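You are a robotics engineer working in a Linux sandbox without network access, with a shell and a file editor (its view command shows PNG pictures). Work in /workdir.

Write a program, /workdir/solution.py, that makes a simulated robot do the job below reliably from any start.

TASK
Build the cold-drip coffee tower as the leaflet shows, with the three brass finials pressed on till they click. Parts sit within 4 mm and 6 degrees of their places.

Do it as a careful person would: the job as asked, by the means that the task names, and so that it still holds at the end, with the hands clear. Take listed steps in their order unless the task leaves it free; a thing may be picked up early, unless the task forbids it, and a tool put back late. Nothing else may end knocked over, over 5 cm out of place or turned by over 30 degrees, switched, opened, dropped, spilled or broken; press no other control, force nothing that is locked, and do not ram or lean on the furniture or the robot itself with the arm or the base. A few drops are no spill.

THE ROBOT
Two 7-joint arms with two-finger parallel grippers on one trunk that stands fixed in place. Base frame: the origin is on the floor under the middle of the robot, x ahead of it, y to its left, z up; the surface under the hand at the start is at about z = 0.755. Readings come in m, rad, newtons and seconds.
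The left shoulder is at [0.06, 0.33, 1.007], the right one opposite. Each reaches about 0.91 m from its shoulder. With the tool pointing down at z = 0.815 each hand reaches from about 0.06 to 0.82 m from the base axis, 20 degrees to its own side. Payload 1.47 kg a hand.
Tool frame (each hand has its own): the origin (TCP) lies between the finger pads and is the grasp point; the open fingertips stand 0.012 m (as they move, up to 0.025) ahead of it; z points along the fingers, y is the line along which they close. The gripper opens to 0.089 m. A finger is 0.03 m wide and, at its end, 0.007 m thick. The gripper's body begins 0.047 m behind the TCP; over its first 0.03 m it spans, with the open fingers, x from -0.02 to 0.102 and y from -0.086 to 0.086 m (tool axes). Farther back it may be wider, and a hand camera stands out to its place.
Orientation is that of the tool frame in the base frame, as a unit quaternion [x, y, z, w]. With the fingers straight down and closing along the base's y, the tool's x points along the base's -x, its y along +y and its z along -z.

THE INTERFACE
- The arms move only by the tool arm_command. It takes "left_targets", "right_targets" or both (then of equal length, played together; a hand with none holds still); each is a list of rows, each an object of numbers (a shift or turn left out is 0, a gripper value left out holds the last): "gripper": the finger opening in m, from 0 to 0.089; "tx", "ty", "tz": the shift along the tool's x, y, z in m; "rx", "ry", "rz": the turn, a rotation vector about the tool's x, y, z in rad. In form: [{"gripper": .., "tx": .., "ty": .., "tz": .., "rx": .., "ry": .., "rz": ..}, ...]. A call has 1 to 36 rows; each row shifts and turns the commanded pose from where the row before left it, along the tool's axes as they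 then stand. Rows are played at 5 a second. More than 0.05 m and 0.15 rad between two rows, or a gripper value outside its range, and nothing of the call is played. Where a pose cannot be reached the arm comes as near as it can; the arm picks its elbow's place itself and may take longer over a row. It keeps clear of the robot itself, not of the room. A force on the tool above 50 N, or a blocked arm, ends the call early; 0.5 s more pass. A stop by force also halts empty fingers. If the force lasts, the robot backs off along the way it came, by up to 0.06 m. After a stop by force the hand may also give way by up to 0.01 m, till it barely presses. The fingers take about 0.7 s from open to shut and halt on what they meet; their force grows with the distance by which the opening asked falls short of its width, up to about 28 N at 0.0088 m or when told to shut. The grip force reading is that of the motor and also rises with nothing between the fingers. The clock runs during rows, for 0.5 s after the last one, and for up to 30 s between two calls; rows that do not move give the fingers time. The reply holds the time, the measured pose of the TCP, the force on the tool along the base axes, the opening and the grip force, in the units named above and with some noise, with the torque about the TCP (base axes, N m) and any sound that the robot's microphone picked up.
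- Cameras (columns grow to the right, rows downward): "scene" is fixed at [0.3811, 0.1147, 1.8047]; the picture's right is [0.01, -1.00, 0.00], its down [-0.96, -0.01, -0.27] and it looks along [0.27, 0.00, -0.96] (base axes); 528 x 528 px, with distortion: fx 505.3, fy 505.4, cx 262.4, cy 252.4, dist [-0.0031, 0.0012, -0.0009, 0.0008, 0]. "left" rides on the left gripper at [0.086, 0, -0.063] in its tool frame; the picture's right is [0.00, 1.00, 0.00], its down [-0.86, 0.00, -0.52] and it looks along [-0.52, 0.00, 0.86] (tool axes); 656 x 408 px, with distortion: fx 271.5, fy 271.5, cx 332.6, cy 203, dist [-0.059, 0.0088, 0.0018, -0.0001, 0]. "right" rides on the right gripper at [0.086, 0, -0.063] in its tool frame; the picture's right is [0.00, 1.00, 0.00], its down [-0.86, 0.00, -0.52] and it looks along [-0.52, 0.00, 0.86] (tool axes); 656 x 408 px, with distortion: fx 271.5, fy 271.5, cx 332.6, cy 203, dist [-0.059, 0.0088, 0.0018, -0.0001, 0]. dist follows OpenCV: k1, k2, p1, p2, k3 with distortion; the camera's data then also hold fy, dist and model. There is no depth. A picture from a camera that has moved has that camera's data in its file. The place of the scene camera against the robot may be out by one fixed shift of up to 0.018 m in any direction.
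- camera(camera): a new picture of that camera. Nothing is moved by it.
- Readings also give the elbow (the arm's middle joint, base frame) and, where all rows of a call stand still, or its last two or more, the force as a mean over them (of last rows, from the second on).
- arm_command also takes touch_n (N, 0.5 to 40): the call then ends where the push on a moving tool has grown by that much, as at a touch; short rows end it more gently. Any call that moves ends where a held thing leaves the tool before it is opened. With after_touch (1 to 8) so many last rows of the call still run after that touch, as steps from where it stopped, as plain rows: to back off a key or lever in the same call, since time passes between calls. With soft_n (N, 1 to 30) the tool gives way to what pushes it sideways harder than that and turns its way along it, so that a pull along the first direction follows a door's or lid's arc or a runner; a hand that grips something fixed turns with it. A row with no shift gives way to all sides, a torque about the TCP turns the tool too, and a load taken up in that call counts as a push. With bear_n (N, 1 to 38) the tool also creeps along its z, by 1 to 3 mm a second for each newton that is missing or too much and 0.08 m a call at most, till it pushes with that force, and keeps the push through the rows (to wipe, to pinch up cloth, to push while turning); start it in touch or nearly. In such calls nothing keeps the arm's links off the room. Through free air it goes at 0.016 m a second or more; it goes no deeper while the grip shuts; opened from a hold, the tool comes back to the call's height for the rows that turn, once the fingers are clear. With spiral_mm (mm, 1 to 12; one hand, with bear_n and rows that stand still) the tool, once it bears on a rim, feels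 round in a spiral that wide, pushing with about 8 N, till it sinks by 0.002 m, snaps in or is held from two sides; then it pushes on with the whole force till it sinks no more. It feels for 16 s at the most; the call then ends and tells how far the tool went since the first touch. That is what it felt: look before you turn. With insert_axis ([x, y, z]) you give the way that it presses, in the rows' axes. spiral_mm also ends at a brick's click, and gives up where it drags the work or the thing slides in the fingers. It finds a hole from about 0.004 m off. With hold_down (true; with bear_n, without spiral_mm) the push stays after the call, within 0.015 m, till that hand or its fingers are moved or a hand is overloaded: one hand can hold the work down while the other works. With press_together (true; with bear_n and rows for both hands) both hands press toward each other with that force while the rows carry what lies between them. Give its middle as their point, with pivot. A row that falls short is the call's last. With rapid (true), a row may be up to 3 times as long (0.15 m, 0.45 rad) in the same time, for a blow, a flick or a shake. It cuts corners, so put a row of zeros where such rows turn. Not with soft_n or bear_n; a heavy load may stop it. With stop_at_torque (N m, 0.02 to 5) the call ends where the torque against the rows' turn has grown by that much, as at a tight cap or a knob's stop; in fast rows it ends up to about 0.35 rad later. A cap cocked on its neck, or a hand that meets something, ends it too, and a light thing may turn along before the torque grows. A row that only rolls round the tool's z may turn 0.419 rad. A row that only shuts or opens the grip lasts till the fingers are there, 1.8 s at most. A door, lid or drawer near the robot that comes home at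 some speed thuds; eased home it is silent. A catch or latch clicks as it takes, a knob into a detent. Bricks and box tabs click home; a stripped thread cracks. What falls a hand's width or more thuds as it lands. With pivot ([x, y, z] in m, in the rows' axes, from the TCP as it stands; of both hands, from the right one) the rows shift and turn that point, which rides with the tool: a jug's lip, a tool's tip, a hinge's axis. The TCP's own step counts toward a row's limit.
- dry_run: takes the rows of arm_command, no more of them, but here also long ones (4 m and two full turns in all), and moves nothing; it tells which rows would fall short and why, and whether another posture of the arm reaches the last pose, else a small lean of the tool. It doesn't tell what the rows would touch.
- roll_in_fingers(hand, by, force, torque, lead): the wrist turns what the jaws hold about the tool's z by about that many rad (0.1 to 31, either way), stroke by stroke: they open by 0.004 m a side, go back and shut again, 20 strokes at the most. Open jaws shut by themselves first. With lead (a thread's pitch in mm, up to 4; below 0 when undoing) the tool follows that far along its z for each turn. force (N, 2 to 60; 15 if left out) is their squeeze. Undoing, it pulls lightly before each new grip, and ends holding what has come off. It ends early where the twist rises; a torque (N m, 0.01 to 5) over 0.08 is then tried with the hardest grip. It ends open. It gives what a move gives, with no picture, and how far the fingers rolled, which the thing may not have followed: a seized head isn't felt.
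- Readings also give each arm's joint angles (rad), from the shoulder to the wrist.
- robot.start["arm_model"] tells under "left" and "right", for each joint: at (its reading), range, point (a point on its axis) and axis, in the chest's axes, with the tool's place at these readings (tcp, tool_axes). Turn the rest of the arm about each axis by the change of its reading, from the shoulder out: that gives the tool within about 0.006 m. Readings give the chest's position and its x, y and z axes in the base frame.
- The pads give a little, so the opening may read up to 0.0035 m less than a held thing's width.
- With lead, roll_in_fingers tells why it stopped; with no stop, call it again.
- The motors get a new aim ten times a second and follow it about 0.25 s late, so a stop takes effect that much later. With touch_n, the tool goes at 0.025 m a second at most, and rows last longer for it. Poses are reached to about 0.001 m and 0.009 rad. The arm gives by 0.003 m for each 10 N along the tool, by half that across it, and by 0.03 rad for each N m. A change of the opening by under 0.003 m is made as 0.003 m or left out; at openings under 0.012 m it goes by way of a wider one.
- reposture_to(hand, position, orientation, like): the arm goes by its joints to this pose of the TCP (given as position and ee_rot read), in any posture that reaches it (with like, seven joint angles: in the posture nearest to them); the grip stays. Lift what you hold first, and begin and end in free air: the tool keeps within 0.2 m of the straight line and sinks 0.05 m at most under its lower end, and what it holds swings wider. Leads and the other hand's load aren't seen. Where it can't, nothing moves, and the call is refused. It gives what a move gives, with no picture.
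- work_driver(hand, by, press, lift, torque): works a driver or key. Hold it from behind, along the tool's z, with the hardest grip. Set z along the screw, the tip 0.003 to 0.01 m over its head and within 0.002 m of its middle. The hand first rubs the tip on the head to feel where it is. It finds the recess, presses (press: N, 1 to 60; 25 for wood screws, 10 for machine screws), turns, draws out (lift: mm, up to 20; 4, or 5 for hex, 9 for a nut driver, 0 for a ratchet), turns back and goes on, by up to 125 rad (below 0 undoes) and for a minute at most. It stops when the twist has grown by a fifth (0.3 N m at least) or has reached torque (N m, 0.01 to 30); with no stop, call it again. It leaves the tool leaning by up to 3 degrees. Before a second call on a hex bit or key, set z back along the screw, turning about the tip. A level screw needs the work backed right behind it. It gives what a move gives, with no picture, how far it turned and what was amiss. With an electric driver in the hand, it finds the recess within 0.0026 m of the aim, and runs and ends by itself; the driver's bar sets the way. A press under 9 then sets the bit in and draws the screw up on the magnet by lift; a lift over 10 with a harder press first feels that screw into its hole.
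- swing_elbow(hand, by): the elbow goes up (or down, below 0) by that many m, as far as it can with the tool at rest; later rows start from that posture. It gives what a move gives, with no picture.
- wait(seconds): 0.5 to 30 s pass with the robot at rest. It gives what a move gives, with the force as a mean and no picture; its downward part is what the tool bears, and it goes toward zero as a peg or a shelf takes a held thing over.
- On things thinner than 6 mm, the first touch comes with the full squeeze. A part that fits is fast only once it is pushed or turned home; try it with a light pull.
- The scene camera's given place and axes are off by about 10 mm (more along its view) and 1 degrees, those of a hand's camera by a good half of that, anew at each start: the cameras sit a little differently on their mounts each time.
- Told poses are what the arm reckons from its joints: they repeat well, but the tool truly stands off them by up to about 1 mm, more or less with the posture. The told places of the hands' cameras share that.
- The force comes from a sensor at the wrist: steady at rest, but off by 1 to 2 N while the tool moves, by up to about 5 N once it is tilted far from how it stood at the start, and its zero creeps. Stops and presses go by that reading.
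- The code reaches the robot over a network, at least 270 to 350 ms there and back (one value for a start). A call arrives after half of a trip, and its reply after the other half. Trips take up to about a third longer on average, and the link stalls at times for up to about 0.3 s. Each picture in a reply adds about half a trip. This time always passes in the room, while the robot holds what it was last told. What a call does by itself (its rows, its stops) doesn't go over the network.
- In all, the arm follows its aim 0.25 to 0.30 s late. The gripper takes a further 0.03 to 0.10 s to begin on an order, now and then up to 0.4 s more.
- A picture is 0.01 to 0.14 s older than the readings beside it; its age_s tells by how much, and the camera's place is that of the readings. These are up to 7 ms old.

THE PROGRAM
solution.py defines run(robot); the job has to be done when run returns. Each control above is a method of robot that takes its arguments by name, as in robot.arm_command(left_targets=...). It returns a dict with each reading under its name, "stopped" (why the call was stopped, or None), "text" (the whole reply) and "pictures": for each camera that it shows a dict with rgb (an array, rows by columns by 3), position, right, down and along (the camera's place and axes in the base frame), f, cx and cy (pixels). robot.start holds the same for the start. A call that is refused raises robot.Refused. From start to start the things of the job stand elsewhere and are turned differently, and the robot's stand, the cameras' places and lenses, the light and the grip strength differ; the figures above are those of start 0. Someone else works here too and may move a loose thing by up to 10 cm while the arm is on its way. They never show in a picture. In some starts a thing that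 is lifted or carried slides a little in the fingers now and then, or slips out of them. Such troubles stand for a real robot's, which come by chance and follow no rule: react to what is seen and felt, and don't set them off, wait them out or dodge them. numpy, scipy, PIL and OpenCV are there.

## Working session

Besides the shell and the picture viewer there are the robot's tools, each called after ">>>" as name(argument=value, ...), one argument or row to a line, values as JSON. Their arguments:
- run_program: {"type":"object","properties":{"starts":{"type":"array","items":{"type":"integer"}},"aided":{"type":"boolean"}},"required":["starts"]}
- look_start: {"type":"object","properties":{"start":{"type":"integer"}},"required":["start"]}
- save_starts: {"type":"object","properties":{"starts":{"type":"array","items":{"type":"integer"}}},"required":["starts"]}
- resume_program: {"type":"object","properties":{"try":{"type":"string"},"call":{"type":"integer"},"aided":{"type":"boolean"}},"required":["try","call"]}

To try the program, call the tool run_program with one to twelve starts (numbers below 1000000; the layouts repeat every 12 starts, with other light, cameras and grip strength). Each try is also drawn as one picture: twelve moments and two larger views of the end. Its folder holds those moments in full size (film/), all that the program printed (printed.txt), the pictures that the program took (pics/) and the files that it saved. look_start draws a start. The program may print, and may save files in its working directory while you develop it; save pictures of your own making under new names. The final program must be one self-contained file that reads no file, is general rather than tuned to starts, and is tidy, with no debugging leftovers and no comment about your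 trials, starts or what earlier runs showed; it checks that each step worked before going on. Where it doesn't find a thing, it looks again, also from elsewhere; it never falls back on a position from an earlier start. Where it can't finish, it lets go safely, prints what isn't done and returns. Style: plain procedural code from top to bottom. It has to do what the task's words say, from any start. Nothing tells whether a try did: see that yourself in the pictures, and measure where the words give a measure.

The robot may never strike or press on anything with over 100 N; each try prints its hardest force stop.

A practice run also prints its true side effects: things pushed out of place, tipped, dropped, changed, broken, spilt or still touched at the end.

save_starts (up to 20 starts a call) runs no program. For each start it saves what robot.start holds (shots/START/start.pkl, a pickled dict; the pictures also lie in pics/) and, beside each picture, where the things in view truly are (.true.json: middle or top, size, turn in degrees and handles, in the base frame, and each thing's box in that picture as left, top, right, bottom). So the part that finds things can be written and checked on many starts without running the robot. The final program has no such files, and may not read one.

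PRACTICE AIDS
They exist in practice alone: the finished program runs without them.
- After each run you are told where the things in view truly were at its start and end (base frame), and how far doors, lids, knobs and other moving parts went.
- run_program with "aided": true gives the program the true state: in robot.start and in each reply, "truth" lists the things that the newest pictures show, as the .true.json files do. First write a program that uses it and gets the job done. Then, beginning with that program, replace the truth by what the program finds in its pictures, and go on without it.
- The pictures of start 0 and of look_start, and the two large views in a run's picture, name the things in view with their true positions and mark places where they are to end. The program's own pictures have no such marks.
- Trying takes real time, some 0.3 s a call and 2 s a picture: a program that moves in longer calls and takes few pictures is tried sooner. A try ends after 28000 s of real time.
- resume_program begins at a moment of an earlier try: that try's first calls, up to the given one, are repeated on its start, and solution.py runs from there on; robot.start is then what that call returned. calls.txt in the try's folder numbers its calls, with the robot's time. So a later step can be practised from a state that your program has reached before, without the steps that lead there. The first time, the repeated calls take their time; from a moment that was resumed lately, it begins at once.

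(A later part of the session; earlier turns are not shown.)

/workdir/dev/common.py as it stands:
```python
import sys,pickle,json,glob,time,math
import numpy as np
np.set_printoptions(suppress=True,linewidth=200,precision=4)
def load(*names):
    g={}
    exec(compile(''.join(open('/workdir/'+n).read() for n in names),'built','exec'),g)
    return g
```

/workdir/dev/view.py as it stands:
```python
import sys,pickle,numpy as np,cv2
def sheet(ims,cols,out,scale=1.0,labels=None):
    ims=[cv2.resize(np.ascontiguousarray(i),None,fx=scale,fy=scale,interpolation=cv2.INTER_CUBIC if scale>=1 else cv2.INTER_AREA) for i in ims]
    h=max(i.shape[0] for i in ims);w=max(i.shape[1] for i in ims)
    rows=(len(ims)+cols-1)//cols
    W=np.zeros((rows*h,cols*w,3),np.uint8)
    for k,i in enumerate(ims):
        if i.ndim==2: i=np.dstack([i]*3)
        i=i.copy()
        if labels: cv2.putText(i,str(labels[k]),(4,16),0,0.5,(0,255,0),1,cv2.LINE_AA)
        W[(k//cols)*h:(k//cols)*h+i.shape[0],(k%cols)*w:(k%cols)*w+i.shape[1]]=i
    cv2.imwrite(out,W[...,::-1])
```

```bash
cd /workdir; ls dev runs shots v | head -120; cat dev/aided1.py; cat dev/truthlib.py; cat dev/vlib.py
```

```text
dev:
aided1.py
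ba0.py
cal.py
col.py
common.py
e1.py
e2.py
fing.py
fing2.py
hough.py
lib0.py
meas.py
mock.py
mounts.pkl
mounts_f.pkl
plan1.py
prof.py
show.py
t1.py
t2.py
t3.py
t4.py
truthlib.py
v1.py
v2.py
v3.py
v4.py
v5.py
v6.py
v7.py
v8.py
v9.py
v9r.py
view.py
vlib.py

runs:
002_start1
003_start2
004_start2
005_start2
006_start0
006_start1
006_start4
006_start5
007_start10
007_start11
007_start14
007_start15
007_start16
007_start22
007_start25
007_start3
007_start6
007_start7
007_start8
007_start9

shots:
0
1
10
11
2
3
4
5
6
7
8
9

v:
a.png
b.png
c.png


import pickle, time
PICS = []


def log(tag, hand, want=None):
    now = RIG["now"]
    T = tool(hand)
    extra = {k: v for k, v in now.items() if not k.startswith(("left_", "right_", "chest", "left j", "right j", "stopped in")) and k not in ("text", "truth", "pictures", "time") and v is not None}
    extra = {k: str(v)[:18] if "as much as was asked" in str(v) else v for k, v in extra.items()}
    err = "" if want is None else "err %s %s" % (np.round((T[:3, 3] - want[:3]) * 1000, 1), np.round(turn_between(tool_pose(want), T), 3))
    print("%6.1f %-9s %-5s" % (now["time"], tag, hand), np.round(T[:3, 3], 4), err, "F", reading(hand, "contact_force"), "M", reading(hand, "moment"), "w", reading(hand, "width"),
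          reading(hand, "finger_force"), "q", np.round(reading(hand, "joint angles"), 2).tolist(), extra, flush=True)


def snap(cam, tag):
    r = RIG["robot"].camera(camera=cam)
    PICS.append(dict(tag=tag, cam=cam, pic=r["pictures"][cam], truth=r.get("truth"), things=[dict(t) for t in THINGS],
                     read={k: v for k, v in RIG["now"].items() if k not in ("pictures", "text", "truth")}))
    return r.get("truth")


def near_truth(truth, kind, place):
    c = [t for t in world_from_truth(truth) if t["kind"] == kind]
    return min(c, key=lambda t: np.linalg.norm(t["centre"] - place)) if c else None


def moved(part, truth):
    kind = part["kind"]
    others = [t for t in THINGS if t["kind"] == kind and t is not part]
    c = [t for t in world_from_truth(truth) if t["kind"] == kind and all(np.linalg.norm(t["pose"][:3, 3] - o["pose"][:3, 3]) > 0.006 for o in others)]
    if not c:
        print("   no truth")
        return kind != "finial"
    t = min(c, key=lambda t: np.linalg.norm(t["pose"][:3, 3] - part["pose"][:3, 3]))
    d = np.linalg.norm(t["pose"][:3, 3] - part["pose"][:3, 3])
    if d > 0.003:
        print("   MOVED", t["centre"], t["tilt"], d)
        part["pose"], part["tilt"] = t["pose"], t["tilt"]
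        return True
    return False


def tell(truth, kind, seat):
    t = near_truth(truth, kind, seat[:3, 3] + UP * SHAPES[kind]["height"] / 2)
    print("   truth", t and (np.round(1000 * (t["pose"][:3, 3] - seat[:3, 3]), 1), t["tilt"]))
    return t


def install(kind, seat, depth, n):
    free = [t for t in THINGS if t["kind"] == kind and not t.get("done")]
    part = min(free, key=lambda t: np.linalg.norm(t["pose"][:3, 3] - seat[:3, 3]))
    width = GRIPS[kind][0] * MM
    for attempt in range(5):
        if part.get("tilt", 0) > 10:
            print("lying", kind)
            for h in (-50, 20, 70):
                st = np.array([*part["centre"][:2], 0.93, h * DEG, 5 * DEG])
                hand = HANDS[int(st[1] < 0)]
                park(HANDS[hand == "left"])
                travel(hand, st, opening=0.07); snap(hand, "%d lying" % n)
            return False
        cost, hand, pick, place = plan_transfer(part, seat, depth + 0.012)
        print("==", n, kind, hand, "cost %.2f tilt %.0f headings %.0f %.0f" % (cost, pick[4] / DEG, pick[3] / DEG, place[3] / DEG), np.round(part["pose"][:3, 3], 4), np.round(seat[:3, 3], 4))
        other = HANDS[hand == "left"]
        if np.linalg.norm(tool(other)[:3, 3] - PARK[other][:3]) > 0.02:
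            park(other); log("park", other, PARK[other])
        travel(hand, raised(pick, 0.07), opening=width + 0.02); log("above", hand, raised(pick, 0.07))
        if moved(part, snap(hand, "%d above" % n)):
            moved(part, snap("scene", "%d moved" % n))
            continue
        glide(hand, [pick], step=0.005, touch_n=6); log("down", hand, pick)
        if moved(part, snap(hand, "%d down" % n)):
            glide(hand, [raised(pick, 0.1)])
            moved(part, snap(hand, "%d moved" % n))
            continue
        set_fingers(hand, max(0, width - 0.01)); log("shut", hand, pick)
        part["grip"] = inverse(tool(hand)) @ part["pose"]
        if kind == "bracket":
            part["grip"] = inverse(tool_pose(place)) @ seat
        glide(hand, [raised(pick, 0.025)], step=0.009); log("lifted", hand)
        truth = snap(hand, "%d lifted" % n)
        tell(truth, kind, part["pose"])
        hover = raised(place, depth + 0.012)
        if reading(hand, "width") > width - 0.004:
            travel(hand, hover, load=part); log("hover", hand, hover)
            truth = snap(hand, "%d hover" % n)
            t = tell(truth, kind, seat)
        if reading(hand, "width") > width - 0.004:
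            break
        print("LOST", RIG["now"]["text"])
        glide(hand, [raised(stance_of(tool(hand)), 0.05)], opening=0.089)
        moved(part, snap(hand, "%d lost" % n))
        park(hand)
        moved(part, snap(hand, "%d lost" % n))
        moved(part, snap("scene", "%d lost" % n))
    else:
        return False
    off = t["pose"][:3, 3] - seat[:3, 3] - UP * (depth + 0.012) if t else np.zeros(3)
    if t:
        print("   in hand", np.round(1000 * (t["pose"][:3, 3] - (tool(hand) @ part["grip"])[:3, 3]), 1), t["tilt"])
    if 0.0025 < np.linalg.norm(off) < 0.025:
        print("SLID", off, t["tilt"])
        place = place - np.r_[off, 0, 0]
        glide(hand, [raised(place, depth + 0.012)]); snap(hand, "%d slid" % n)
    glide(hand, [raised(place, -0.005)], step=0.003, settle=0, touch_n=4); log("touch", hand, place)
    tell(snap(hand, "%d touch" % n), kind, seat)
    if kind == "finial":
        touched = stance_of(RIG[hand]["aim"]); zero = reading(hand, "contact_force")[2]
        for k in range(1, 14):
            ok = glide(hand, [raised(touched, -0.004 * k)], step=0.002, settle=1, pressing=True); log("press", hand, place)
            if not ok or reading(hand, "contact_force")[2] - zero > 38 or RIG["now"].get("heard"):
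                print(RIG["now"]["text"][-200:])
                break
        tell(snap(hand, "%d pressed" % n), kind, seat)
        glide(hand, [raised(touched, -0.001)], step=0.01, pressing=True); log("eased", hand, place)
    set_fingers(hand, width + 0.009); log("open", hand, place)
    part["pose"], part["done"] = seat, True
    up = raised(stance_of(RIG[hand]["aim"]), SHAPES[kind]["height"] - GRIPS[kind][1] * MM + 0.02)
    glide(hand, [up], step=0.015); log("up", hand, up)
    tell(snap(hand, "%d after" % n), kind, seat)
    return True


def run(robot):
    RIG.update(robot=robot, now=robot.start)
    try:
        for hand in HANDS:
            RIG[hand] = {"aim": tool(hand)}
        THINGS[:] = full_world(robot.start["truth"])
        for hand in HANDS:
            reposture(hand); log("repost", hand, PARK[hand])
            play(hand, [STILL] * 2); snap(hand, "park")
        snap("scene", "scene")
        for hand, side in (("left", 1), ("right", -1)):
            for k, (x, y, z, h, t) in enumerate([(0.6, 0.36, 1.0, 45, 15), (0.6, 0.2, 1.0, -70, 15), (0.58, 0.06, 0.95, -25, 20)]):
                st = np.array([x, y * side, z, h * DEG * side, t * DEG])
                travel(hand, st); log("survey", hand, st); snap(hand, "survey%d" % k)
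            park(hand); log("park", hand, PARK[hand])
        base = [t for t in THINGS if t["kind"] == "base"][0]
        n = 0
        for kind, places, z, depth in STEPS:
            for at in places:
                n += 1
                if not install(kind, base["pose"] @ pose(np.array([*at, z]) * MM), depth * MM, n):
                    return
        for hand in HANDS:
            park(hand); log("park", hand)
        snap("scene", "end")
    finally:
        pickle.dump(PICS, open("pics.pkl", "wb"))


NAMES = {"tower base": "base", "dark post": "dark post", "pale post": "pale post", "tower bracket": "bracket", "amber carafe": "carafe",
         "coffee chamber": "chamber", "ceramic filter": "filter", "drip nozzle": "nozzle", "water reservoir": "reservoir",
         "reservoir lid": "lid", "brass finial": "finial"}


def from_truth(t):
    kind = NAMES[t["name"]]
    c = np.array(t["centre"], float)
    yaw = (t["yaw"] + 90) * DEG
    T = pose((c[0], c[1], t["foot_top_z"][0]), yaw * UP)
    if kind == "bracket":
        T[:3, 3] -= 0.01625 * level(yaw)
    return {"kind": kind, "pose": T, "tilt": t["tilt"], "centre": c}


def world_from_truth(truth):
    things = [from_truth(t) for t in truth if t["name"] in NAMES]
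    return things


def full_world(truth):
    things = world_from_truth(truth)
    chamber = [t for t in things if t["kind"] == "chamber"][0]["pose"][:3, 3]
    base = [t for t in things if t["kind"] == "base"][0]["pose"][:3, 3]
    filt = [t for t in things if t["kind"] == "filter"][0]["pose"][:3, 3]
    lid = [t for t in things if t["kind"] == "lid"][0]["pose"][:3, 3]
    fin = [t for t in things if t["kind"] == "finial"][0]["pose"][:3, 3]
    row = unit(lid - filt)
    things += [{"kind": "finial", "pose": pose(fin + row * 0.05 * k), "tilt": 0} for k in (1, 2)]
    things.append({"kind": "holder", "pose": pose((lid + filt) / 2)})
    things.append({"kind": "leaflet", "pose": pose((base[0] + 0.135, base[1], TABLE))})
    return things


# kind, places on the base (mm), height of the foot (mm), how deep it goes on or in (mm)
STEPS = [("carafe", [(0, 0)], 24, 5), ("dark post", PINS, 24, 16), ("bracket", [(0, 0)], 124, 24), ("chamber", [(0, 0)], 122, 12),
         ("filter", [(0, 0)], 138, 52), ("pale post", PINS, 134, 14), ("bracket", [(0, 0)], 226, 24), ("finial", PINS, 236, 14),
         ("nozzle", [(0, 0)], 214, 22), ("reservoir", [(0, 0)], 241, 14), ("lid", [(0, 0)], 321, 6)]
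import sys; sys.path.insert(0,'/workdir/dev')
from common import *
import cv2, os
from view import sheet
from scipy.spatial.transform import Rotation as Rot
G=load('src/a_geometry.py','src/b_motion.py','src/c_vision.py','src/d_find.py','dev/truthlib.py')
globals().update({k:v for k,v in G.items() if not k.startswith('__')})
RUNS=sorted(os.path.basename(r) for r in glob.glob('/workdir/runs/00[567]*'))
def pics(run): return pickle.load(open('/workdir/runs/%s/pics.pkl'%run,'rb'))
def tool_of(p):
    h=p['cam']; return pose(p['read'][h+'_position'],Rot.from_quat(p['read'][h+'_ee_rot']).as_rotvec())
def told(pic):
    T=np.eye(4); T[:3,:3]=np.array([pic['right'],pic['down'],pic['along']]).T; T[:3,3]=pic['position']
    U,_,V=np.linalg.svd(T[:3,:3]); T[:3,:3]=U@V
    return T
def nominal(P,h):
    p=[p for p in P if p['cam']==h][0]; return inverse(tool_of(p))@told(p['pic'])
def view_of(p): return make_view(p['cam'],p['pic'],tool_of(p),p['read'][p['cam']+'_width'])
def draw(view,things,others=(),scale=2,crop=None):
    im=cv2.resize((255*(view['rgb']/255.)**0.8).astype(np.uint8),None,fx=scale,fy=scale,interpolation=cv2.INTER_CUBIC)
    allp=[]
    for t in things:
        px=sight(view,t,others)[1]; allp.append(px)
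        for u in (px+.5)*scale-.5: cv2.circle(im,tuple(int(round(v*16)) for v in u),12,(0,255,0),-1,cv2.LINE_AA,4)
    if crop and len(np.vstack(allp)):
        a=np.vstack(allp); c=((a.min(0)+a.max(0))/2*scale).astype(int)
        im=np.pad(im,((crop,crop),(crop,crop),(0,0)))[c[1]+crop//2:c[1]+crop//2+crop,c[0]+crop//2:c[0]+crop//2+crop]
    return im
def twist(A,B):
    D=inverse(A)@B; return np.r_[D[:3,3]*1000,turn_between(A,B)/DEG]
NOM=pose((0.086,0,-0.063)); NOM[:3,:3]=[[0,-.8556,-.5177],[1,0,0],[0,-.5177,.8556]]
NOM[:3,:3]=Rot.from_matrix(NOM[:3,:3]).as_matrix()
def scene_at(p, W0=None):
    "true things in this picture, upright only"
    return [t for t in world_from_truth(p['truth']) if t['tilt']<=1]
def plane(view,o,u,v,ur,vr,ppm=4,step=10):
    a=np.arange(ur[0],ur[1],1/ppm); b=np.arange(vr[1],vr[0],-1/ppm)
    pts=np.array(o)+(a[None,:,None]*np.array(u)+b[:,None,None]*np.array(v))/1000
    uv=pixels_of(view,apply(inverse(camera(view)),pts)).astype(np.float32)
    im=cv2.remap(view['rgb'],uv,None,cv2.INTER_CUBIC); g=im.copy()
    for t in range(-500,500,step):
        X=int((t-ur[0])*ppm); Y=int((vr[1]-t)*ppm)
        cv2.line(g,(X,0),(X,im.shape[0]),(0,200,0),1); cv2.line(g,(0,Y),(im.shape[1],Y),(0,200,0),1)
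    im=cv2.addWeighted(im,.75,g,.25,0)
    for t in range(-500,500,2*step):
        cv2.putText(im,str(t),(int((t-ur[0])*ppm)+2,im.shape[0]-4),0,.4,(0,0,255),1); cv2.putText(im,str(t),(2,int((vr[1]-t)*ppm)-2),0,.4,(0,0,255),1)
    return im
```

```bash
cd /workdir; cat dev/v6.py; cat dev/v9.py; cat dev/mock.py; cat dev/show.py
```

```text
from vlib import *
ALL=['base']+['bracket']*2+['dark post','pale post','finial']*3+['carafe','chamber','reservoir','filter','lid','holder','nozzle']
for run in sys.argv[2:] or RUNS[1+int(sys.argv[1])::2]:
    t0=time.time()
    P=pics(run); V=[view_of(p) for p in P[:9] if p['cam']!='scene']
    for h in HANDS: RIG[h]={'mount':NOM.copy()}
    F=[sight_fingers([v for v in V if v['hand']==h]) for h in HANDS]
    W=world_from_truth(P[2]['truth']); THINGS.clear()
    miss=recognise(V,ALL,np.array([.6,.03,0]),(250,650),False)
    t1=time.time()
    if 'nozzle' in miss: miss=[m for m in miss if m!='nozzle']+recognise(V,['nozzle'],np.array([.6,.03,0]),(250,650),True)
    fit(F*3+[(v,t,THINGS) for t in THINGS for v in V],[(t,give((3, 3, 2), (0, 0, 3))) for t in THINGS],(3,3,2,2,2),MOUNT_GIVE)
    s=''
    for c in sorted(THINGS,key=lambda t:ALL.index(t['kind'])):
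        w=min(W,key=lambda w:np.linalg.norm(w['centre'][:2]-middle_of(c)[:2])); d=(c['pose'][:3,3]-w['pose'][:3,3])*1000
        if w['tilt']>5: d=(middle_of(c)-w['centre'])*1000
        yaw=(turn_between(w['pose'],c['pose'])[2]/DEG+60)%120-60 if c['kind'] in('base','bracket') else tilt_of(c)/DEG
        a=agreement(c,V,THINGS)
        if c['kind'] in('base','nozzle') or a<.5 or (w['kind']==c['kind'] and 1.6<np.abs(d).max()<22): s+=' | %s %.2f %s %.1f'%(c['kind'],a,d.round(1),yaw)
    print(run,'%.0f+%.0fs'%(t1-t0,time.time()-t1),miss,s,flush=True)
    pickle.dump((THINGS,{h:RIG[h]['mount'] for h in HANDS}),open('/tmp/sv_%s.pkl'%run,'wb'))
from vlib import *
import collections
res=collections.defaultdict(list)
KINDS=[k for k,pl,_,_ in STEPS for _ in pl]; ATS=[(at,z) for k,pl,z,_ in STEPS for at in pl]
for run in RUNS[1+int(sys.argv[1])::2]:
    T0,M=pickle.load(open('/tmp/sv_%s.pkl'%run,'rb'))
    for h in HANDS: RIG[h]={'mount':M[h]}
    P=pics(run); grip=None
    for p in P:
        tg=p['tag'].split()
        if len(tg)<2 or p['cam']=='scene' or tg[1] not in('above','down','hover','touch','after'): continue
        kind=KINDS[int(tg[0])-1]; v=view_of(p); TH=p['things']; T=tool_of(p)
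        if tg[1]=='after':
            part=[t for t in TH if t['kind']==kind and t.get('done')]; b=[t for t in TH if t['kind']=='base'][0]; at,z=ATS[int(tg[0])-1]
            part=min(part,key=lambda t:np.linalg.norm(t['pose'][:3,3]-apply(b['pose'],np.array([*at,z])*MM)))
        elif tg[1] in('hover','touch'):
            part=[t for t in TH if 'grip' in t and not t.get('done')][-1]; part['pose']=T@part['grip']
            if p['read'][p['cam']+'_width']<GRIPS[kind][0]*MM-.004: continue
        else:
            part=min([t for t in TH if t['kind']==kind and not t.get('done')],key=lambda t:np.linalg.norm(t['pose'][:2,3]-T[:2,3]))
        if part.get('tilt',0)>10: continue
        p0=part['pose'].copy()
        W=[t for t in world_from_truth(p['truth']) if t['kind']==kind]
        w=min(W,key=lambda w:np.linalg.norm(w['pose'][:3,3]-p0[:3,3])) if W else None
        hd=stance_of(T)[3]
        if tg[1] in('above','down'):
            part['pose']=shifted(p0,np.r_[np.random.randn(2)*.0012,0])
            home_in(part,[v],TH,6 if tg[1]=='above' else 3)
            fit([(v,part,TH)],[(part,give((3,3,.3),(0,0,3)))],(3,3,2,2))
        elif tg[1]=='after':
            fit([(v,part,TH)],[(part,give((2,2,2),(1,1,1)))],(5,4,3,2,2))
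        else:
            sh=grid(.5,3,0,14)@pose(turn=hd*UP)[:3,:3].T-.012*UP
            m,s=outline_match([v],part,TH,sh); merit=(m-CLUTTER*s)/s.max()-2*np.linalg.norm(sh*(3,3,1),axis=1)
            part['pose']=shifted(p0,sh[merit.argmax()])
            fit([(v,part,TH)],[(part,give((1.5,.5,4),(.3,2,.3),hd,T[:3,3]-part['pose'][:3,3]))],(5,4,3,3,2,2))
        a=agreement(part,[v],TH)
        ref=w['pose'] if w is not None and np.linalg.norm(w['pose'][:3,3]-p0[:3,3])<.03 else None
        mid=lambda X:apply(X,SHAPES[kind]['middle'])
        d=(mid(part['pose'])-mid(ref if ref is not None else p0))*1000@pose(turn=hd*UP)[:3,:3]
        mv=np.linalg.norm(ref[:3,3]-p0[:3,3])*1000 if ref is not None else -1
        if ref is None and w is not None and kind!='finial': print('moved',run,p['tag'],'%.2f'%a); continue
        res[kind,tg[1]].append((a,*d,tilt_of(part)/DEG-(w['tilt'] if ref is not None else 0),mv,run[4:],tg[0]))
pickle.dump(dict(res),open('/tmp/v9_%s.pkl'%sys.argv[1],'wb'))
import sys; sys.path.insert(0,'dev')
from common import *
from scipy.spatial.transform import Rotation as Rot
import os
os.makedirs('/tmp/mock',exist_ok=True)
g=load('solution.py')
class R:
    def __init__(s,n):
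        s.start=pickle.load(open(f'/workdir/shots/{n}/start.pkl','rb')); s.start['truth']=json.load(open(f'/workdir/shots/{n}/pics/000_scene.true.json'))['things']
        s.r={k:v for k,v in s.start.items() if k not in('arm_model',)}; s.r['text']=''
    def reposture_to(s,hand,position,orientation,like):
        s.r[hand+'_position']=position; s.r[hand+'_ee_rot']=orientation; s.r[hand+'_joint angles']=like; return s.r
    def arm_command(s,left_targets=None,right_targets=None,**k):
        h='left' if left_targets else 'right'; rows=left_targets or right_targets
        p=np.array(s.r[h+'_position']); Q=Rot.from_quat(s.r[h+'_ee_rot'])
        assert len(rows)<=36
        for r in rows:
            t=[r.get(k,0) for k in('tx','ty','tz')]; w=[r.get(k,0) for k in('rx','ry','rz')]
            assert np.linalg.norm(t)<=.05 and np.linalg.norm(w)<=.15,(t,w)
            p=p+Q.apply(t); Q=Q*Rot.from_rotvec(w); s.r['time']+=.2
            if 'gripper' in r: s.r[h+'_width']=r['gripper']+.009
        s.r['time']+=.8
        s.r[h+'_position']=p; s.r[h+'_ee_rot']=Q.as_quat(); return s.r
    def camera(s,camera): return s.start
r=R(int(sys.argv[1])); os.chdir('/tmp/mock')
t=time.time(); g['run'](r); print(time.time()-t)
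import sys; sys.path.insert(0,'dev')
import pickle
from view import sheet
P=pickle.load(open('runs/%s/pics.pkl'%sys.argv[1],'rb'))
cols=int(sys.argv[2]); scale=float(sys.argv[3]); tags=sys.argv[4:]
sel=[p for t in tags for p in P if p['tag']==t]
sheet([p['pic']['rgb'] for p in sel],cols,'v/a.png',scale,[p['cam']+' '+p['tag'] for p in sel])
```

View /workdir/start0/pics/000_scene.png

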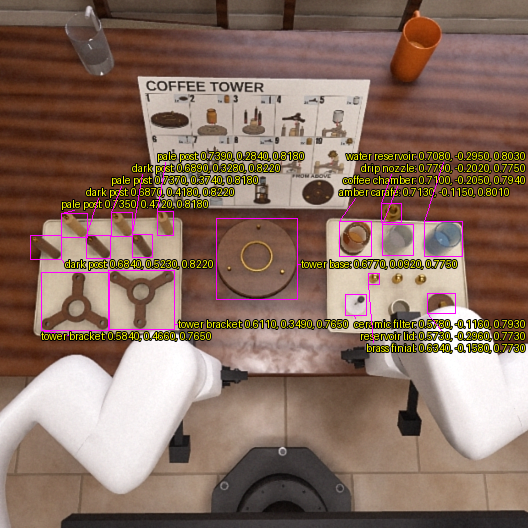

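```bash
cd /workdir; cat dev/common.py dev/view.py; cat > dev/l1.py <<'E'
from vlib import *
ims=[]
for n in range(12):
    s=pickle.load(open(f'/workdir/shots/{n}/start.pkl','rb'))
    tr=json.load(open(f'/workdir/shots/{n}/pics/000_scene.true.json'))['things']
    b=[t for t in tr if t['name']=='tower base'][0]['box']
    im=s['pictures']['scene']['rgb']; cx=int((b[0]+b[2])/2); y=int(b[1])
    ims.append(im[max(0,y-150):y,cx-125:cx+125])
sheet(ims,4,'/workdir/v/a.png',1.8,[str(i) for i in range(12)])
E
python dev/l1.py; python - <<'E'
import json
print(json.load(open('/workdir/shots/0/pics/000_scene.true.json'))['things'][:3])
E
```

```text
import sys,pickle,json,glob,time,math
import numpy as np
np.set_printoptions(suppress=True,linewidth=200,precision=4)
def load(*names):
    g={}
    exec(compile(''.join(open('/workdir/'+n).read() for n in names),'built','exec'),g)
    return g
import sys,pickle,numpy as np,cv2
def sheet(ims,cols,out,scale=1.0,labels=None):
    ims=[cv2.resize(np.ascontiguousarray(i),None,fx=scale,fy=scale,interpolation=cv2.INTER_CUBIC if scale>=1 else cv2.INTER_AREA) for i in ims]
    h=max(i.shape[0] for i in ims);w=max(i.shape[1] for i in ims)
    rows=(len(ims)+cols-1)//cols
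    W=np.zeros((rows*h,cols*w,3),np.uint8)
    for k,i in enumerate(ims):
        if i.ndim==2: i=np.dstack([i]*3)
        i=i.copy()
        if labels: cv2.putText(i,str(labels[k]),(4,16),0,0.5,(0,255,0),1,cv2.LINE_AA)
        W[(k//cols)*h:(k//cols)*h+i.shape[0],(k%cols)*w:(k%cols)*w+i.shape[1]]=i
    cv2.imwrite(out,W[...,::-1])
[{'name': 'tower base', 'centre': [0.677, 0.092, 0.775], 'size': [0.176, 0.172, 0.04], 'yaw': -93.0, 'tilt': 0, 'foot_top_z': [0.755, 0.795], 'box': [216, 218, 297, 299]}, {'name': 'dark post', 'centre': [0.684, 0.523, 0.822], 'size': [0.022, 0.022, 0.124], 'yaw': -89.0, 'tilt': 0, 'foot_top_z': [0.76, 0.884], 'box': [30, 235, 61, 259]}, {'name': 'pale post', 'centre': [0.735, 0.472, 0.818], 'size': [0.022, 0.022, 0.116], 'yaw': -89.0, 'tilt': 0, 'foot_top_z': [0.76, 0.876], 'box': [61, 213, 87, 237]}]
```

View /workdir/v/a.png

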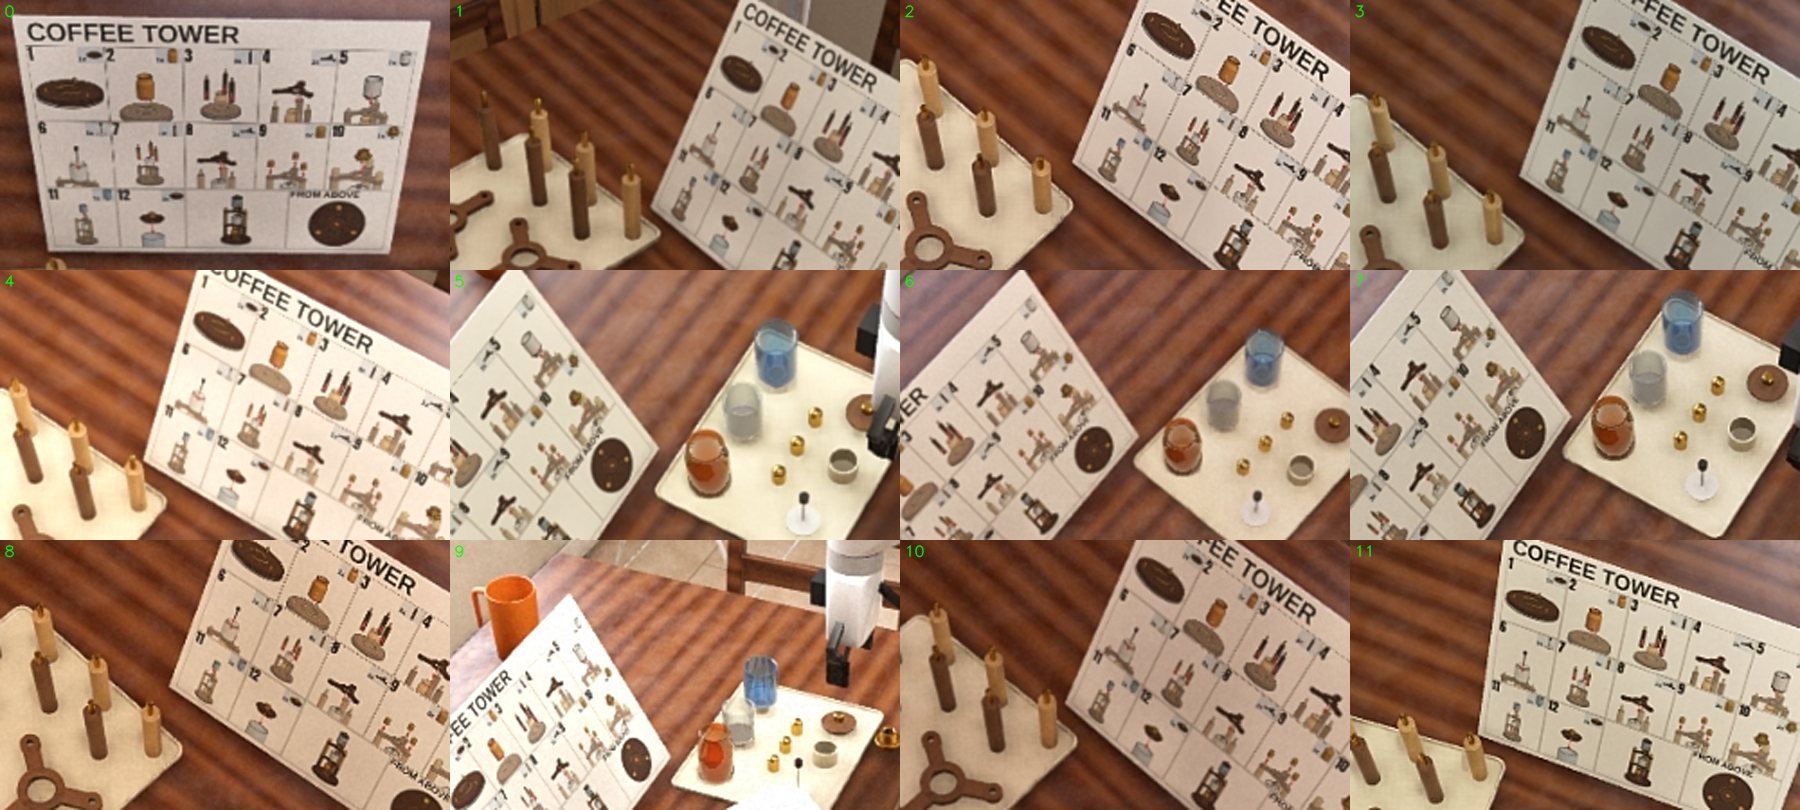

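```bash
cd /workdir; for r in runs/00[4567]*; do echo "## $r"; grep -n -E "^==|LOST|MOVED|SLID|lying|left the tool" $r/printed.txt | awk '/^[0-9]+:==/{last=$0; next} {print "   " substr(last,1,60) " >> " substr($0,1,110)}'; done | cut -c1-200
```

```text
## runs/004_start2
## runs/005_start2
   136:== 11 bracket left cost 0.65 tilt 30 headings 57 -61 [0. >> 144:LOST
## runs/006_start0
   11:== 1 carafe right cost 0.13 tilt 24 headings -22 54 [ 0.7 >> 13:   MOVED [ 0.678 -0.123  0.801] 0 0.0359026461420324
   278:== 17 lid right cost 0.72 tilt 42 headings -56 34 [ 0.57 >> 286:SLID [ 0.    -0.001 -0.003] 0
## runs/006_start1
   64:== 5 bracket right cost 0.91 tilt 24 headings 3 53 [0.603 >> 73:SLID [-0.00065062 -0.0019582  -0.002     ] 1
   132:== 10 pale post left cost 0.07 tilt 24 headings -41 -36  >> 140:SLID [-0.00388202  0.00091131 -0.001     ] 1
## runs/006_start4
   51:== 4 dark post left cost 0.08 tilt 12 headings 13 -82 [0. >> 59:SLID [-0.00150588  0.00042161 -0.004     ] 1
   92:== 7 filter right cost 1.33 tilt 30 headings -39 4 [ 0.52 >> 100:SLID [-0.001  0.    -0.005] 0
   133:== 10 pale post left cost 0.00 tilt 12 headings 7 -32 [0 >> 141:SLID [-0.00050588 -0.00057839 -0.003     ] 0
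   147:== 11 bracket left cost 0.68 tilt 30 headings 57 -56 [0. >> 155:SLID [-0.00062265 -0.00152114 -0.004     ] 1
   161:== 12 finial right cost 0.81 tilt 30 headings 75 31 [ 0. >> 170:SLID [ 0.00115834  0.00046583 -0.003     ] 2
## runs/006_start5
   118:== 9 pale post left cost 0.00 tilt 12 headings -6 -30 [0 >> 126:SLID [-0.00152981  0.00108999  0.002     ] 0
   132:== 10 pale post left cost 0.00 tilt 12 headings 3 -39 [0 >> 140:SLID [-0.00171753  0.00124488  0.002     ] 0
   146:== 11 bracket left cost 0.66 tilt 24 headings -64 -65 [0 >> 154:SLID [-0.00118816  0.00141628  0.002     ] 0
## runs/007_start10
   154:== 11 bracket left cost 0.70 tilt 24 headings -58 -57 [0 >> 163:SLID [-0.00222773  0.00114954 -0.002     ] 0
   169:== 12 finial left cost 1.12 tilt 24 headings -77 -16 [ 0 >> 175:LOST time: 394.9
   255:== 14 finial right cost 0.77 tilt 24 headings -48 35 [ 0 >> 286:lying nozzle
## runs/007_start11
   11:== 1 carafe right cost 0.03 tilt 12 headings 51 39 [ 0.66 >> 13:   MOVED [ 0.591 -0.088  0.801] 0 0.07003570517957257
## runs/007_start14
   54:== 4 dark post left cost 0.09 tilt 12 headings 1 -6 [0.64 >> 63:SLID [ 0.00047747  0.00071587 -0.008     ] 1
## runs/007_start15
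   97:== 7 filter right cost 1.35 tilt 30 headings -41 58 [ 0.5 >> 100:   MOVED [ 0.615 -0.241  0.793] 0 0.09108238029388557
   101:== 7 filter right cost 1.28 tilt 36 headings -41 -12 [ 0 >> 110:SLID [-0.002  0.001 -0.002] 2
   145:== 10 pale post left cost 0.05 tilt 18 headings -41 -39  >> 151: 349.5 hover     left  [0.6821 0.3171 0.9932] err [102.2 404.5  -9.9] [-0.014 -0.003  0.041] F [0.1, -0.2,
   145:== 10 pale post left cost 0.05 tilt 18 headings -41 -39  >> 153:LOST time: 349.5
   145:== 10 pale post left cost 0.05 tilt 18 headings -41 -39  >> 173:stopped in row 5 (left hand): the held thing left the tool; the commanded pose is now the measured one
   264:== 14 finial right cost 0.72 tilt 12 headings -67 25 [ 0 >> 297:lying nozzle
## runs/007_start16
   254:== 15 nozzle right cost 0.12 tilt 18 headings 34 34 [ 0. >> 263:SLID [-0.002  0.    -0.002] 3
## runs/007_start22
   220:== 14 finial right cost 0.77 tilt 24 headings -48 35 [ 0 >> 249:lying nozzle
## runs/007_start25
   11:== 1 carafe right cost 0.05 tilt 12 headings -33 26 [ 0.7 >> 17:  60.5 hover     right [ 0.698  -0.1762  0.8599] err [  22.3 -141.6   13.9] [-0.147 -0.001  0.664] F [0.2, 
   11:== 1 carafe right cost 0.05 tilt 12 headings -33 26 [ 0.7 >> 19:LOST time: 60.5
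   11:== 1 carafe right cost 0.05 tilt 12 headings -33 26 [ 0.7 >> 39:stopped in row 4 (right hand): the held thing left the tool; the commanded pose is now the measured one
   11:== 1 carafe right cost 0.05 tilt 12 headings -33 26 [ 0.7 >> 40:   MOVED [ 0.724 -0.163  0.787] 102 0.08938679992034618
   11:== 1 carafe right cost 0.05 tilt 12 headings -33 26 [ 0.7 >> 41:lying carafe
## runs/007_start3
   140:== 10 pale post left cost 0.05 tilt 18 headings -41 -39  >> 149:SLID [-0.00050588  0.00042161 -0.022     ] 1
   169:== 12 finial right cost 0.67 tilt 24 headings 64 26 [ 0. >> 173:   MOVED [ 0.557 -0.248  0.773] 0 0.053235326616824605
   199:== 13 finial right cost 1.06 tilt 6 headings 28 34 [ 0.5 >> 207: 466.2 hover     right [ 0.5805 -0.3462  0.9896] err [   7.4 -368.   -56.4] [-0.013  0.002  0.103] F [-0.4
   199:== 13 finial right cost 1.06 tilt 6 headings 28 34 [ 0.5 >> 209:LOST time: 466.2
   199:== 13 finial right cost 1.06 tilt 6 headings 28 34 [ 0.5 >> 230:stopped in row 6 (right hand): the held thing left the tool; the commanded pose is now the measured one
   234:== 13 finial right cost 1.06 tilt 6 headings 28 34 [ 0.5 >> 242: 494.0 hover     right [ 0.5799 -0.3455  0.9478] err [   6.8 -367.3  -98.2] [-0.013  0.     0.107] F [-0.6
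   234:== 13 finial right cost 1.06 tilt 6 headings 28 34 [ 0.5 >> 244:LOST time: 494.0
   234:== 13 finial right cost 1.06 tilt 6 headings 28 34 [ 0.5 >> 264:stopped in row 5 (right hand): the held thing left the tool; the commanded pose is now the measured one
   268:== 13 finial right cost 1.06 tilt 6 headings 28 34 [ 0.5 >> 276:LOST time: 515.2
   301:== 13 finial right cost 1.06 tilt 6 headings 28 34 [ 0.5 >> 309:LOST time: 538.2
   334:== 13 finial right cost 1.06 tilt 6 headings 28 34 [ 0.5 >> 342:LOST time: 561.4
## runs/007_start6
   154:== 11 bracket left cost 0.62 tilt 30 headings 65 -70 [0. >> 157:   MOVED [0.618 0.372 0.765] 0 0.09871044848338238
## runs/007_start7
## runs/007_start8
## runs/007_start9
   68:== 5 bracket left cost 1.60 tilt 24 headings -120 -58 [0. >> 72: 164.9 lifted    left  [0.5752 0.3693 0.8158]  F [-0.6, -0.4, 0.4] M [0.06, -0.1, 0.02] w 0.0094 0.1 q [-0.
   68:== 5 bracket left cost 1.60 tilt 24 headings -120 -58 [0. >> 74:LOST time: 164.9
   68:== 5 bracket left cost 1.60 tilt 24 headings -120 -58 [0. >> 96:stopped in row 5 (left hand): the held thing left the tool; the commanded pose is now the measured one
```

```bash
cd /workdir; sed -n '136,146p;165,185p' runs/005_start2/printed.txt | cut -c1-190; echo; sed -n '145,152p;173,184p' runs/007_start15/printed.txt | cut -c1-190; echo; sed -n '199,208p;230,243p' runs/007_start3/printed.txt | cut -c1-190; echo; sed -n '68,73p;96,104p' runs/007_start9/printed.txt | cut -c1-190; echo; sed -n '11,18p;38,42p' runs/007_start25/printed.txt | cut -c1-190
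```

```text
== 11 bracket left cost 0.65 tilt 30 headings 57 -61 [0.5198 0.3919 0.76  ] [0.606 0.007 0.981]
 304.2 above     left  [0.4946 0.353  0.8609] err [0.1 0.  0.4] [ 0.005 -0.002  0.009] F [0.1, 0.7, -0.3] M [-0.09, 0.01, -0.01] w 0.0395 0.0 q [-0.07, -0.04, 0.15, 2.5, -0.87, 0.61, 1.79] {
   truth (array([0.536, 0.391, 0.765]), 0) 0.0
 308.9 down      left  [0.4947 0.3536 0.792 ] err [0.2 0.6 1.5] [-0.002 -0.004  0.004] F [0.2, 0.7, -0.3] M [-0.1, 0.01, 0.0] w 0.0395 0.0 q [-0.07, 0.16, 0.12, 2.48, -1.16, 0.5, 2.08] {"lef
 311.2 shut      left  [0.4947 0.3536 0.792 ] err [0.2 0.6 1.5] [ 0.002 -0.003 -0.004] F [0.3, 0.7, -0.2] M [-0.1, 0.03, 0.0] w 0.0092 0.0 q [-0.07, 0.16, 0.12, 2.48, -1.16, 0.51, 2.09] {"le
 313.0 lifted    left  [0.4941 0.3536 0.8171]  F [0.2, 0.7, -0.4] M [-0.09, 0.02, -0.01] w 0.0088 0.1 q [-0.07, 0.08, 0.13, 2.5, -1.05, 0.54, 1.98] {"left joints allow a turn about the tool'
 322.6 hover     left  [0.5834 0.0473 1.0482] err [-0.1 -0.2  0.7] [-0.002 -0.006 -0.   ] F [0.0, 0.4, 0.0] M [-0.06, 0.01, 0.0] w 0.0088 0.1 q [0.58, 0.1, -0.18, 1.85, 0.46, 0.83, -0.91] {"
   truth (array([ 0.00087816, -0.00021257, -0.102     ]), 0)
LOST

== 10 pale post left cost 0.05 tilt 18 headings -41 -39 [0.685 0.315 0.76 ] [ 0.5825 -0.0894  0.889 ]
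 336.1 above     left  [0.6821 0.3174 0.9175] err [-0.4  0.2 -0.6] [-0.002 -0.002 -0.   ] F [-0.3, -0.1, -0.1] M [0.01, -0.05, 0.02] w 0.0417 0.0 q [-0.01, 0.4, -0.03, 1.74, 0.32, 0.8, -0.96
 340.7 down      left  [0.6823 0.3173 0.8491] err [-0.2  0.1  1. ] [-0.002 -0.002 -0.   ] F [-0.3, -0.3, 0.1] M [0.04, -0.05, 0.03] w 0.0417 0.1 q [-0.03, 0.5, -0.0, 1.79, 0.36, 0.65, -1.01]
 342.9 shut      left  [0.6823 0.3173 0.8492] err [-0.2  0.1  1.1] [-0.002 -0.002 -0.   ] F [-0.2, -0.3, 0.1] M [0.02, -0.03, 0.02] w 0.0215 24.6 q [-0.03, 0.5, -0.0, 1.79, 0.36, 0.65, -1.01
 344.8 lifted    left  [0.6822 0.3174 0.873 ]  F [-0.2, -0.2, -0.5] M [0.01, -0.04, 0.02] w 0.0215 24.5 q [-0.02, 0.46, -0.01, 1.78, 0.34, 0.7, -0.99] {}
   truth (array([ 0.,  1., 24.]), 0)
 349.5 hover     left  [0.6821 0.3171 0.9932] err [102.2 404.5  -9.9] [-0.014 -0.003  0.041] F [0.1, -0.2, -0.7] M [0.0, -0.02, 0.01] w 0.0117 0.1 q [-0.02, 0.34, -0.03, 1.61, 0.27, 0.99, -0
   truth (array([ -8.5, 112.4,   0. ]), 0)
stopped in row 5 (left hand): the held thing left the tool; the commanded pose is now the measured one
== 10 pale post left cost 0.05 tilt 18 headings -41 -39 [0.685 0.315 0.76 ] [ 0.5825 -0.0894  0.889 ]
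 359.8 above     left  [0.6825 0.3175 0.9175] err [-0.   0.3 -0.6] [-0.    -0.003 -0.002] F [-0.4, 0.1, -0.2] M [-0.03, -0.08, 0.01] w 0.0425 0.0 q [0.0, 0.4, -0.04, 1.74, 0.32, 0.8, -0.96] 
 364.4 down      left  [0.6827 0.3167 0.8483] err [ 0.2 -0.5  0.2] [-0.    -0.003 -0.002] F [-0.4, -0.3, 0.3] M [0.04, -0.05, 0.02] w 0.0425 0.1 q [-0.01, 0.5, -0.02, 1.79, 0.37, 0.65, -1.02
 366.3 shut      left  [0.6828 0.3167 0.8484] err [ 0.3 -0.5  0.3] [-0.    -0.003 -0.002] F [-0.5, -0.4, 0.4] M [0.03, -0.03, 0.02] w 0.0215 22.5 q [-0.01, 0.5, -0.02, 1.79, 0.37, 0.65, -1.0
 368.2 lifted    left  [0.6826 0.317  0.8735]  F [-0.3, -0.4, -0.3] M [0.04, -0.06, 0.03] w 0.0215 22.1 q [-0.01, 0.46, -0.02, 1.78, 0.35, 0.7, -1.0] {}
   truth (array([ 0.,  1., 25.]), 0)
 377.1 hover     left  [ 0.5803 -0.0872  1.0034] err [0.4 0.2 0.3] [-0.001 -0.001  0.   ] F [-0.3, -0.2, -0.4] M [0.0, -0.06, 0.02] w 0.0215 22.1 q [0.45, 0.44, 0.29, 1.47, -0.16, 0.94, 0.09
   truth (array([ 0.5,  0.4, 26. ]), 0)
   in hand [ 0.3 -0.1 -0. ] 0
 380.8 touch     left  [ 0.5802 -0.0877  0.9771] err [ 0.3 -0.3  0. ] [-0.001 -0.001  0.   ] F [0.1, 0.2, 0.2] M [-0.01, -0.03, 0.0] w 0.0215 23.1 q [0.45, 0.46, 0.28, 1.52, -0.17, 0.87, 0.1
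   truth (array([0.5, 0.4, 0. ]), 0)

== 13 finial right cost 1.06 tilt 6 headings 28 34 [ 0.582 -0.345  0.76 ] [0.5747 0.0229 0.991 ]
 451.9 above     right [ 0.5806 -0.3466  0.8589] err [ 0.3 -0.7 -0.1] [ 0.     0.001 -0.005] F [-0.7, 0.1, 0.3] M [0.0, -0.11, 0.01] w 0.0389 0.0 q [0.16, 0.25, -0.21, 2.09, 0.16, 0.72, -0.6
   no truth
 456.4 down      right [ 0.5811 -0.3459  0.789 ] err [ 0.8 -0.   0. ] [ 0.     0.001 -0.005] F [-0.5, 0.2, 0.4] M [-0.02, -0.08, 0.02] w 0.0389 0.0 q [0.17, 0.4, -0.21, 2.12, 0.26, 0.56, -0.
   no truth
 458.6 shut      right [ 0.5812 -0.3456  0.788 ] err [ 0.9  0.3 -1. ] [-0.     0.002 -0.005] F [-0.6, 0.2, 0.4] M [-0.02, -0.09, 0.01] w 0.0187 27.2 q [0.17, 0.4, -0.21, 2.12, 0.26, 0.56, -0
 460.5 lifted    right [ 0.5813 -0.3459  0.8137]  F [-0.6, 0.0, -0.4] M [0.01, -0.11, 0.01] w 0.0187 27.4 q [0.18, 0.34, -0.23, 2.11, 0.22, 0.61, -0.71] {}
   truth (array([ 93., 319., 231.]), 0)
 466.2 hover     right [ 0.5805 -0.3462  0.9896] err [   7.4 -368.   -56.4] [-0.013  0.002  0.103] F [-0.4, 0.1, 0.0] M [0.0, -0.07, 0.01] w 0.0079 0.0 q [0.19, 0.09, -0.26, 1.9, 0.09, 1.07,
   truth (array([100.3, -48.9,   0. ]), 0)
stopped in row 6 (right hand): the held thing left the tool; the commanded pose is now the measured one
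   no truth
   no truth
   no truth
== 13 finial right cost 1.06 tilt 6 headings 28 34 [ 0.582 -0.345  0.76 ] [0.5747 0.0229 0.991 ]
 479.8 above     right [ 0.5809 -0.3456  0.8589] err [ 0.6  0.3 -0.1] [-0.002  0.     0.001] F [-0.7, 0.0, 0.1] M [0.0, -0.13, 0.0] w 0.0392 0.0 q [0.21, 0.26, -0.26, 2.09, 0.18, 0.72, -0.67
   no truth
 484.4 down      right [ 0.5802 -0.3467  0.7885] err [-0.1 -0.8 -0.5] [0.    0.001 0.001] F [-0.8, 0.2, 0.4] M [-0.01, -0.12, 0.01] w 0.0392 0.1 q [0.17, 0.39, -0.22, 2.12, 0.26, 0.55, -0.74
   no truth
 486.6 shut      right [ 0.5803 -0.3467  0.7888] err [-0.  -0.8 -0.2] [-0.002  0.002  0.001] F [-0.9, 0.0, 0.4] M [-0.03, -0.13, 0.01] w 0.0187 26.4 q [0.17, 0.39, -0.22, 2.12, 0.26, 0.56, -
 488.4 lifted    right [ 0.5796 -0.3457  0.8141]  F [-0.8, 0.0, -0.4] M [0.01, -0.13, 0.0] w 0.0187 26.7 q [0.18, 0.34, -0.23, 2.12, 0.22, 0.61, -0.7] {}
   truth (array([ 93., 319., 231.]), 0)
 494.0 hover     right [ 0.5799 -0.3455  0.9478] err [   6.8 -367.3  -98.2] [-0.013  0.     0.107] F [-0.6, 0.1, 0.0] M [0.0, -0.1, 0.02] w 0.0086 0.1 q [0.2, 0.12, -0.26, 1.98, 0.1, 0.96, -
   truth (array([100.3, -48.9,   0. ]), 0)

== 5 bracket left cost 1.60 tilt 24 headings -120 -58 [0.5519 0.3289 0.76  ] [0.611 0.088 0.879]
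 156.8 above     left  [0.5742 0.3683 0.8598] err [-0.7 -0.5 -0.4] [ 0.002  0.001 -0.001] F [-0.9, -0.8, 0.3] M [0.11, -0.13, 0.03] w 0.0398 0.0 q [-0.32, 0.48, 0.14, 1.71, 0.26, 1.24, -2.4]
 161.2 down      left  [0.5748 0.369  0.7908] err [-0.1  0.2  0.6] [ 0.002  0.001 -0.001] F [-0.8, -0.6, 0.5] M [0.1, -0.13, 0.03] w 0.0398 0.0 q [-0.32, 0.59, 0.14, 1.75, 0.26, 1.1, -2.44] 
 163.4 shut      left  [0.5749 0.369  0.7908] err [-0.   0.2  0.6] [ 0.002  0.001 -0.001] F [-0.8, -0.6, 0.6] M [0.1, -0.13, 0.04] w 0.0211 28.0 q [-0.32, 0.59, 0.14, 1.75, 0.26, 1.1, -2.44]
 164.9 lifted    left  [0.5752 0.3693 0.8158]  F [-0.6, -0.4, 0.4] M [0.06, -0.1, 0.02] w 0.0094 0.1 q [-0.33, 0.55, 0.15, 1.74, 0.26, 1.15, -2.43] {'stopped': 'stopped in row 5 (left hand):
   truth (array([0., 1., 0.]), 0)
stopped in row 5 (left hand): the held thing left the tool; the commanded pose is now the measured one
== 5 bracket left cost 1.60 tilt 24 headings -120 -58 [0.5519 0.3289 0.76  ] [0.611 0.088 0.879]
 178.4 above     left  [0.5748 0.3687 0.86  ] err [-0.1 -0.1 -0.2] [0.002 0.004 0.002] F [-0.5, -0.3, 0.3] M [0.05, -0.07, 0.01] w 0.0406 0.0 q [-0.29, 0.48, 0.09, 1.7, 0.29, 1.26, -2.42] {}
 182.9 down      left  [0.5753 0.3687 0.7904] err [ 0.4 -0.1  0.2] [0.002 0.004 0.002] F [-0.8, -0.6, 0.5] M [0.11, -0.12, 0.02] w 0.0406 0.0 q [-0.29, 0.59, 0.1, 1.74, 0.29, 1.11, -2.46] {}
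 185.1 shut      left  [0.5752 0.3687 0.7904] err [ 0.3 -0.1  0.2] [0.002 0.004 0.002] F [-0.7, -0.8, 0.4] M [0.14, -0.09, 0.0] w 0.0211 27.0 q [-0.28, 0.59, 0.1, 1.74, 0.29, 1.11, -2.46] {}
 186.9 lifted    left  [0.5748 0.3687 0.8154]  F [-0.8, -0.7, -0.1] M [0.1, -0.14, 0.02] w 0.0211 26.7 q [-0.29, 0.55, 0.1, 1.74, 0.29, 1.16, -2.45] {}
   truth (array([ 0.,  1., 25.]), 0)
 193.4 hover     left  [0.5866 0.127  0.9453] err [ 0.  -0.1  0.1] [ 0.004 -0.001 -0.002] F [-1.1, -0.1, 0.6] M [0.08, -0.12, 0.06] w 0.0207 26.8 q [0.06, 0.14, 0.24, 2.05, 0.38, 0.66, -0.98
   truth (array([-1.4,  1.2, 35. ]), 1)

== 1 carafe right cost 0.05 tilt 12 headings -33 26 [ 0.71 -0.25  0.76] [ 0.677 -0.034  0.779]
  48.9 above     right [ 0.7087 -0.2492  0.8799] err [-0.1 -0.  -0.1] [-0.    -0.    -0.003] F [0.0, -0.2, -0.1] M [0.02, -0.01, 0.01] w 0.076 0.0 q [-0.15, 0.63, 0.42, 1.5, -0.48, 0.94, 1.0
  53.6 down      right [ 0.709  -0.2498  0.8098] err [ 0.2 -0.6 -0.2] [-0.    -0.    -0.003] F [0.0, 0.1, 0.2] M [-0.01, 0.01, 0.0] w 0.076 0.0 q [-0.13, 0.73, 0.36, 1.55, -0.53, 0.8, 1.06] 
  55.9 shut      right [ 0.7091 -0.2496  0.8101] err [ 0.3 -0.4  0.1] [-0.    -0.    -0.003] F [-0.2, 0.6, 0.6] M [-0.02, -0.01, 0.01] w 0.056 26.0 q [-0.13, 0.73, 0.36, 1.55, -0.53, 0.8, 1.
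  57.8 lifted    right [ 0.709  -0.2493  0.8346]  F [0.0, 0.2, -1.1] M [-0.03, -0.01, 0.0] w 0.056 26.1 q [-0.13, 0.69, 0.37, 1.54, -0.51, 0.85, 1.04] {}
   truth (array([ 0.,  0., 24.]), 0)
  60.5 hover     right [ 0.698  -0.1762  0.8599] err [  22.3 -141.6   13.9] [-0.147 -0.001  0.664] F [0.2, 0.3, 0.0] M [-0.04, 0.03, -0.01] w 0.046 0.0 q [-0.12, 0.67, 0.49, 1.54, -0.53, 0.8
   truth (array([  48., -129.,  -35.]), 103)
chest axes: [[1.0, 0.0, 0.0], [0.0, 1.0, 0.0], [0.0, 0.0, 1.0]]
stopped in row 4 (right hand): the held thing left the tool; the commanded pose is now the measured one
   MOVED [ 0.724 -0.163  0.787] 102 0.08938679992034618
lying carafe
```

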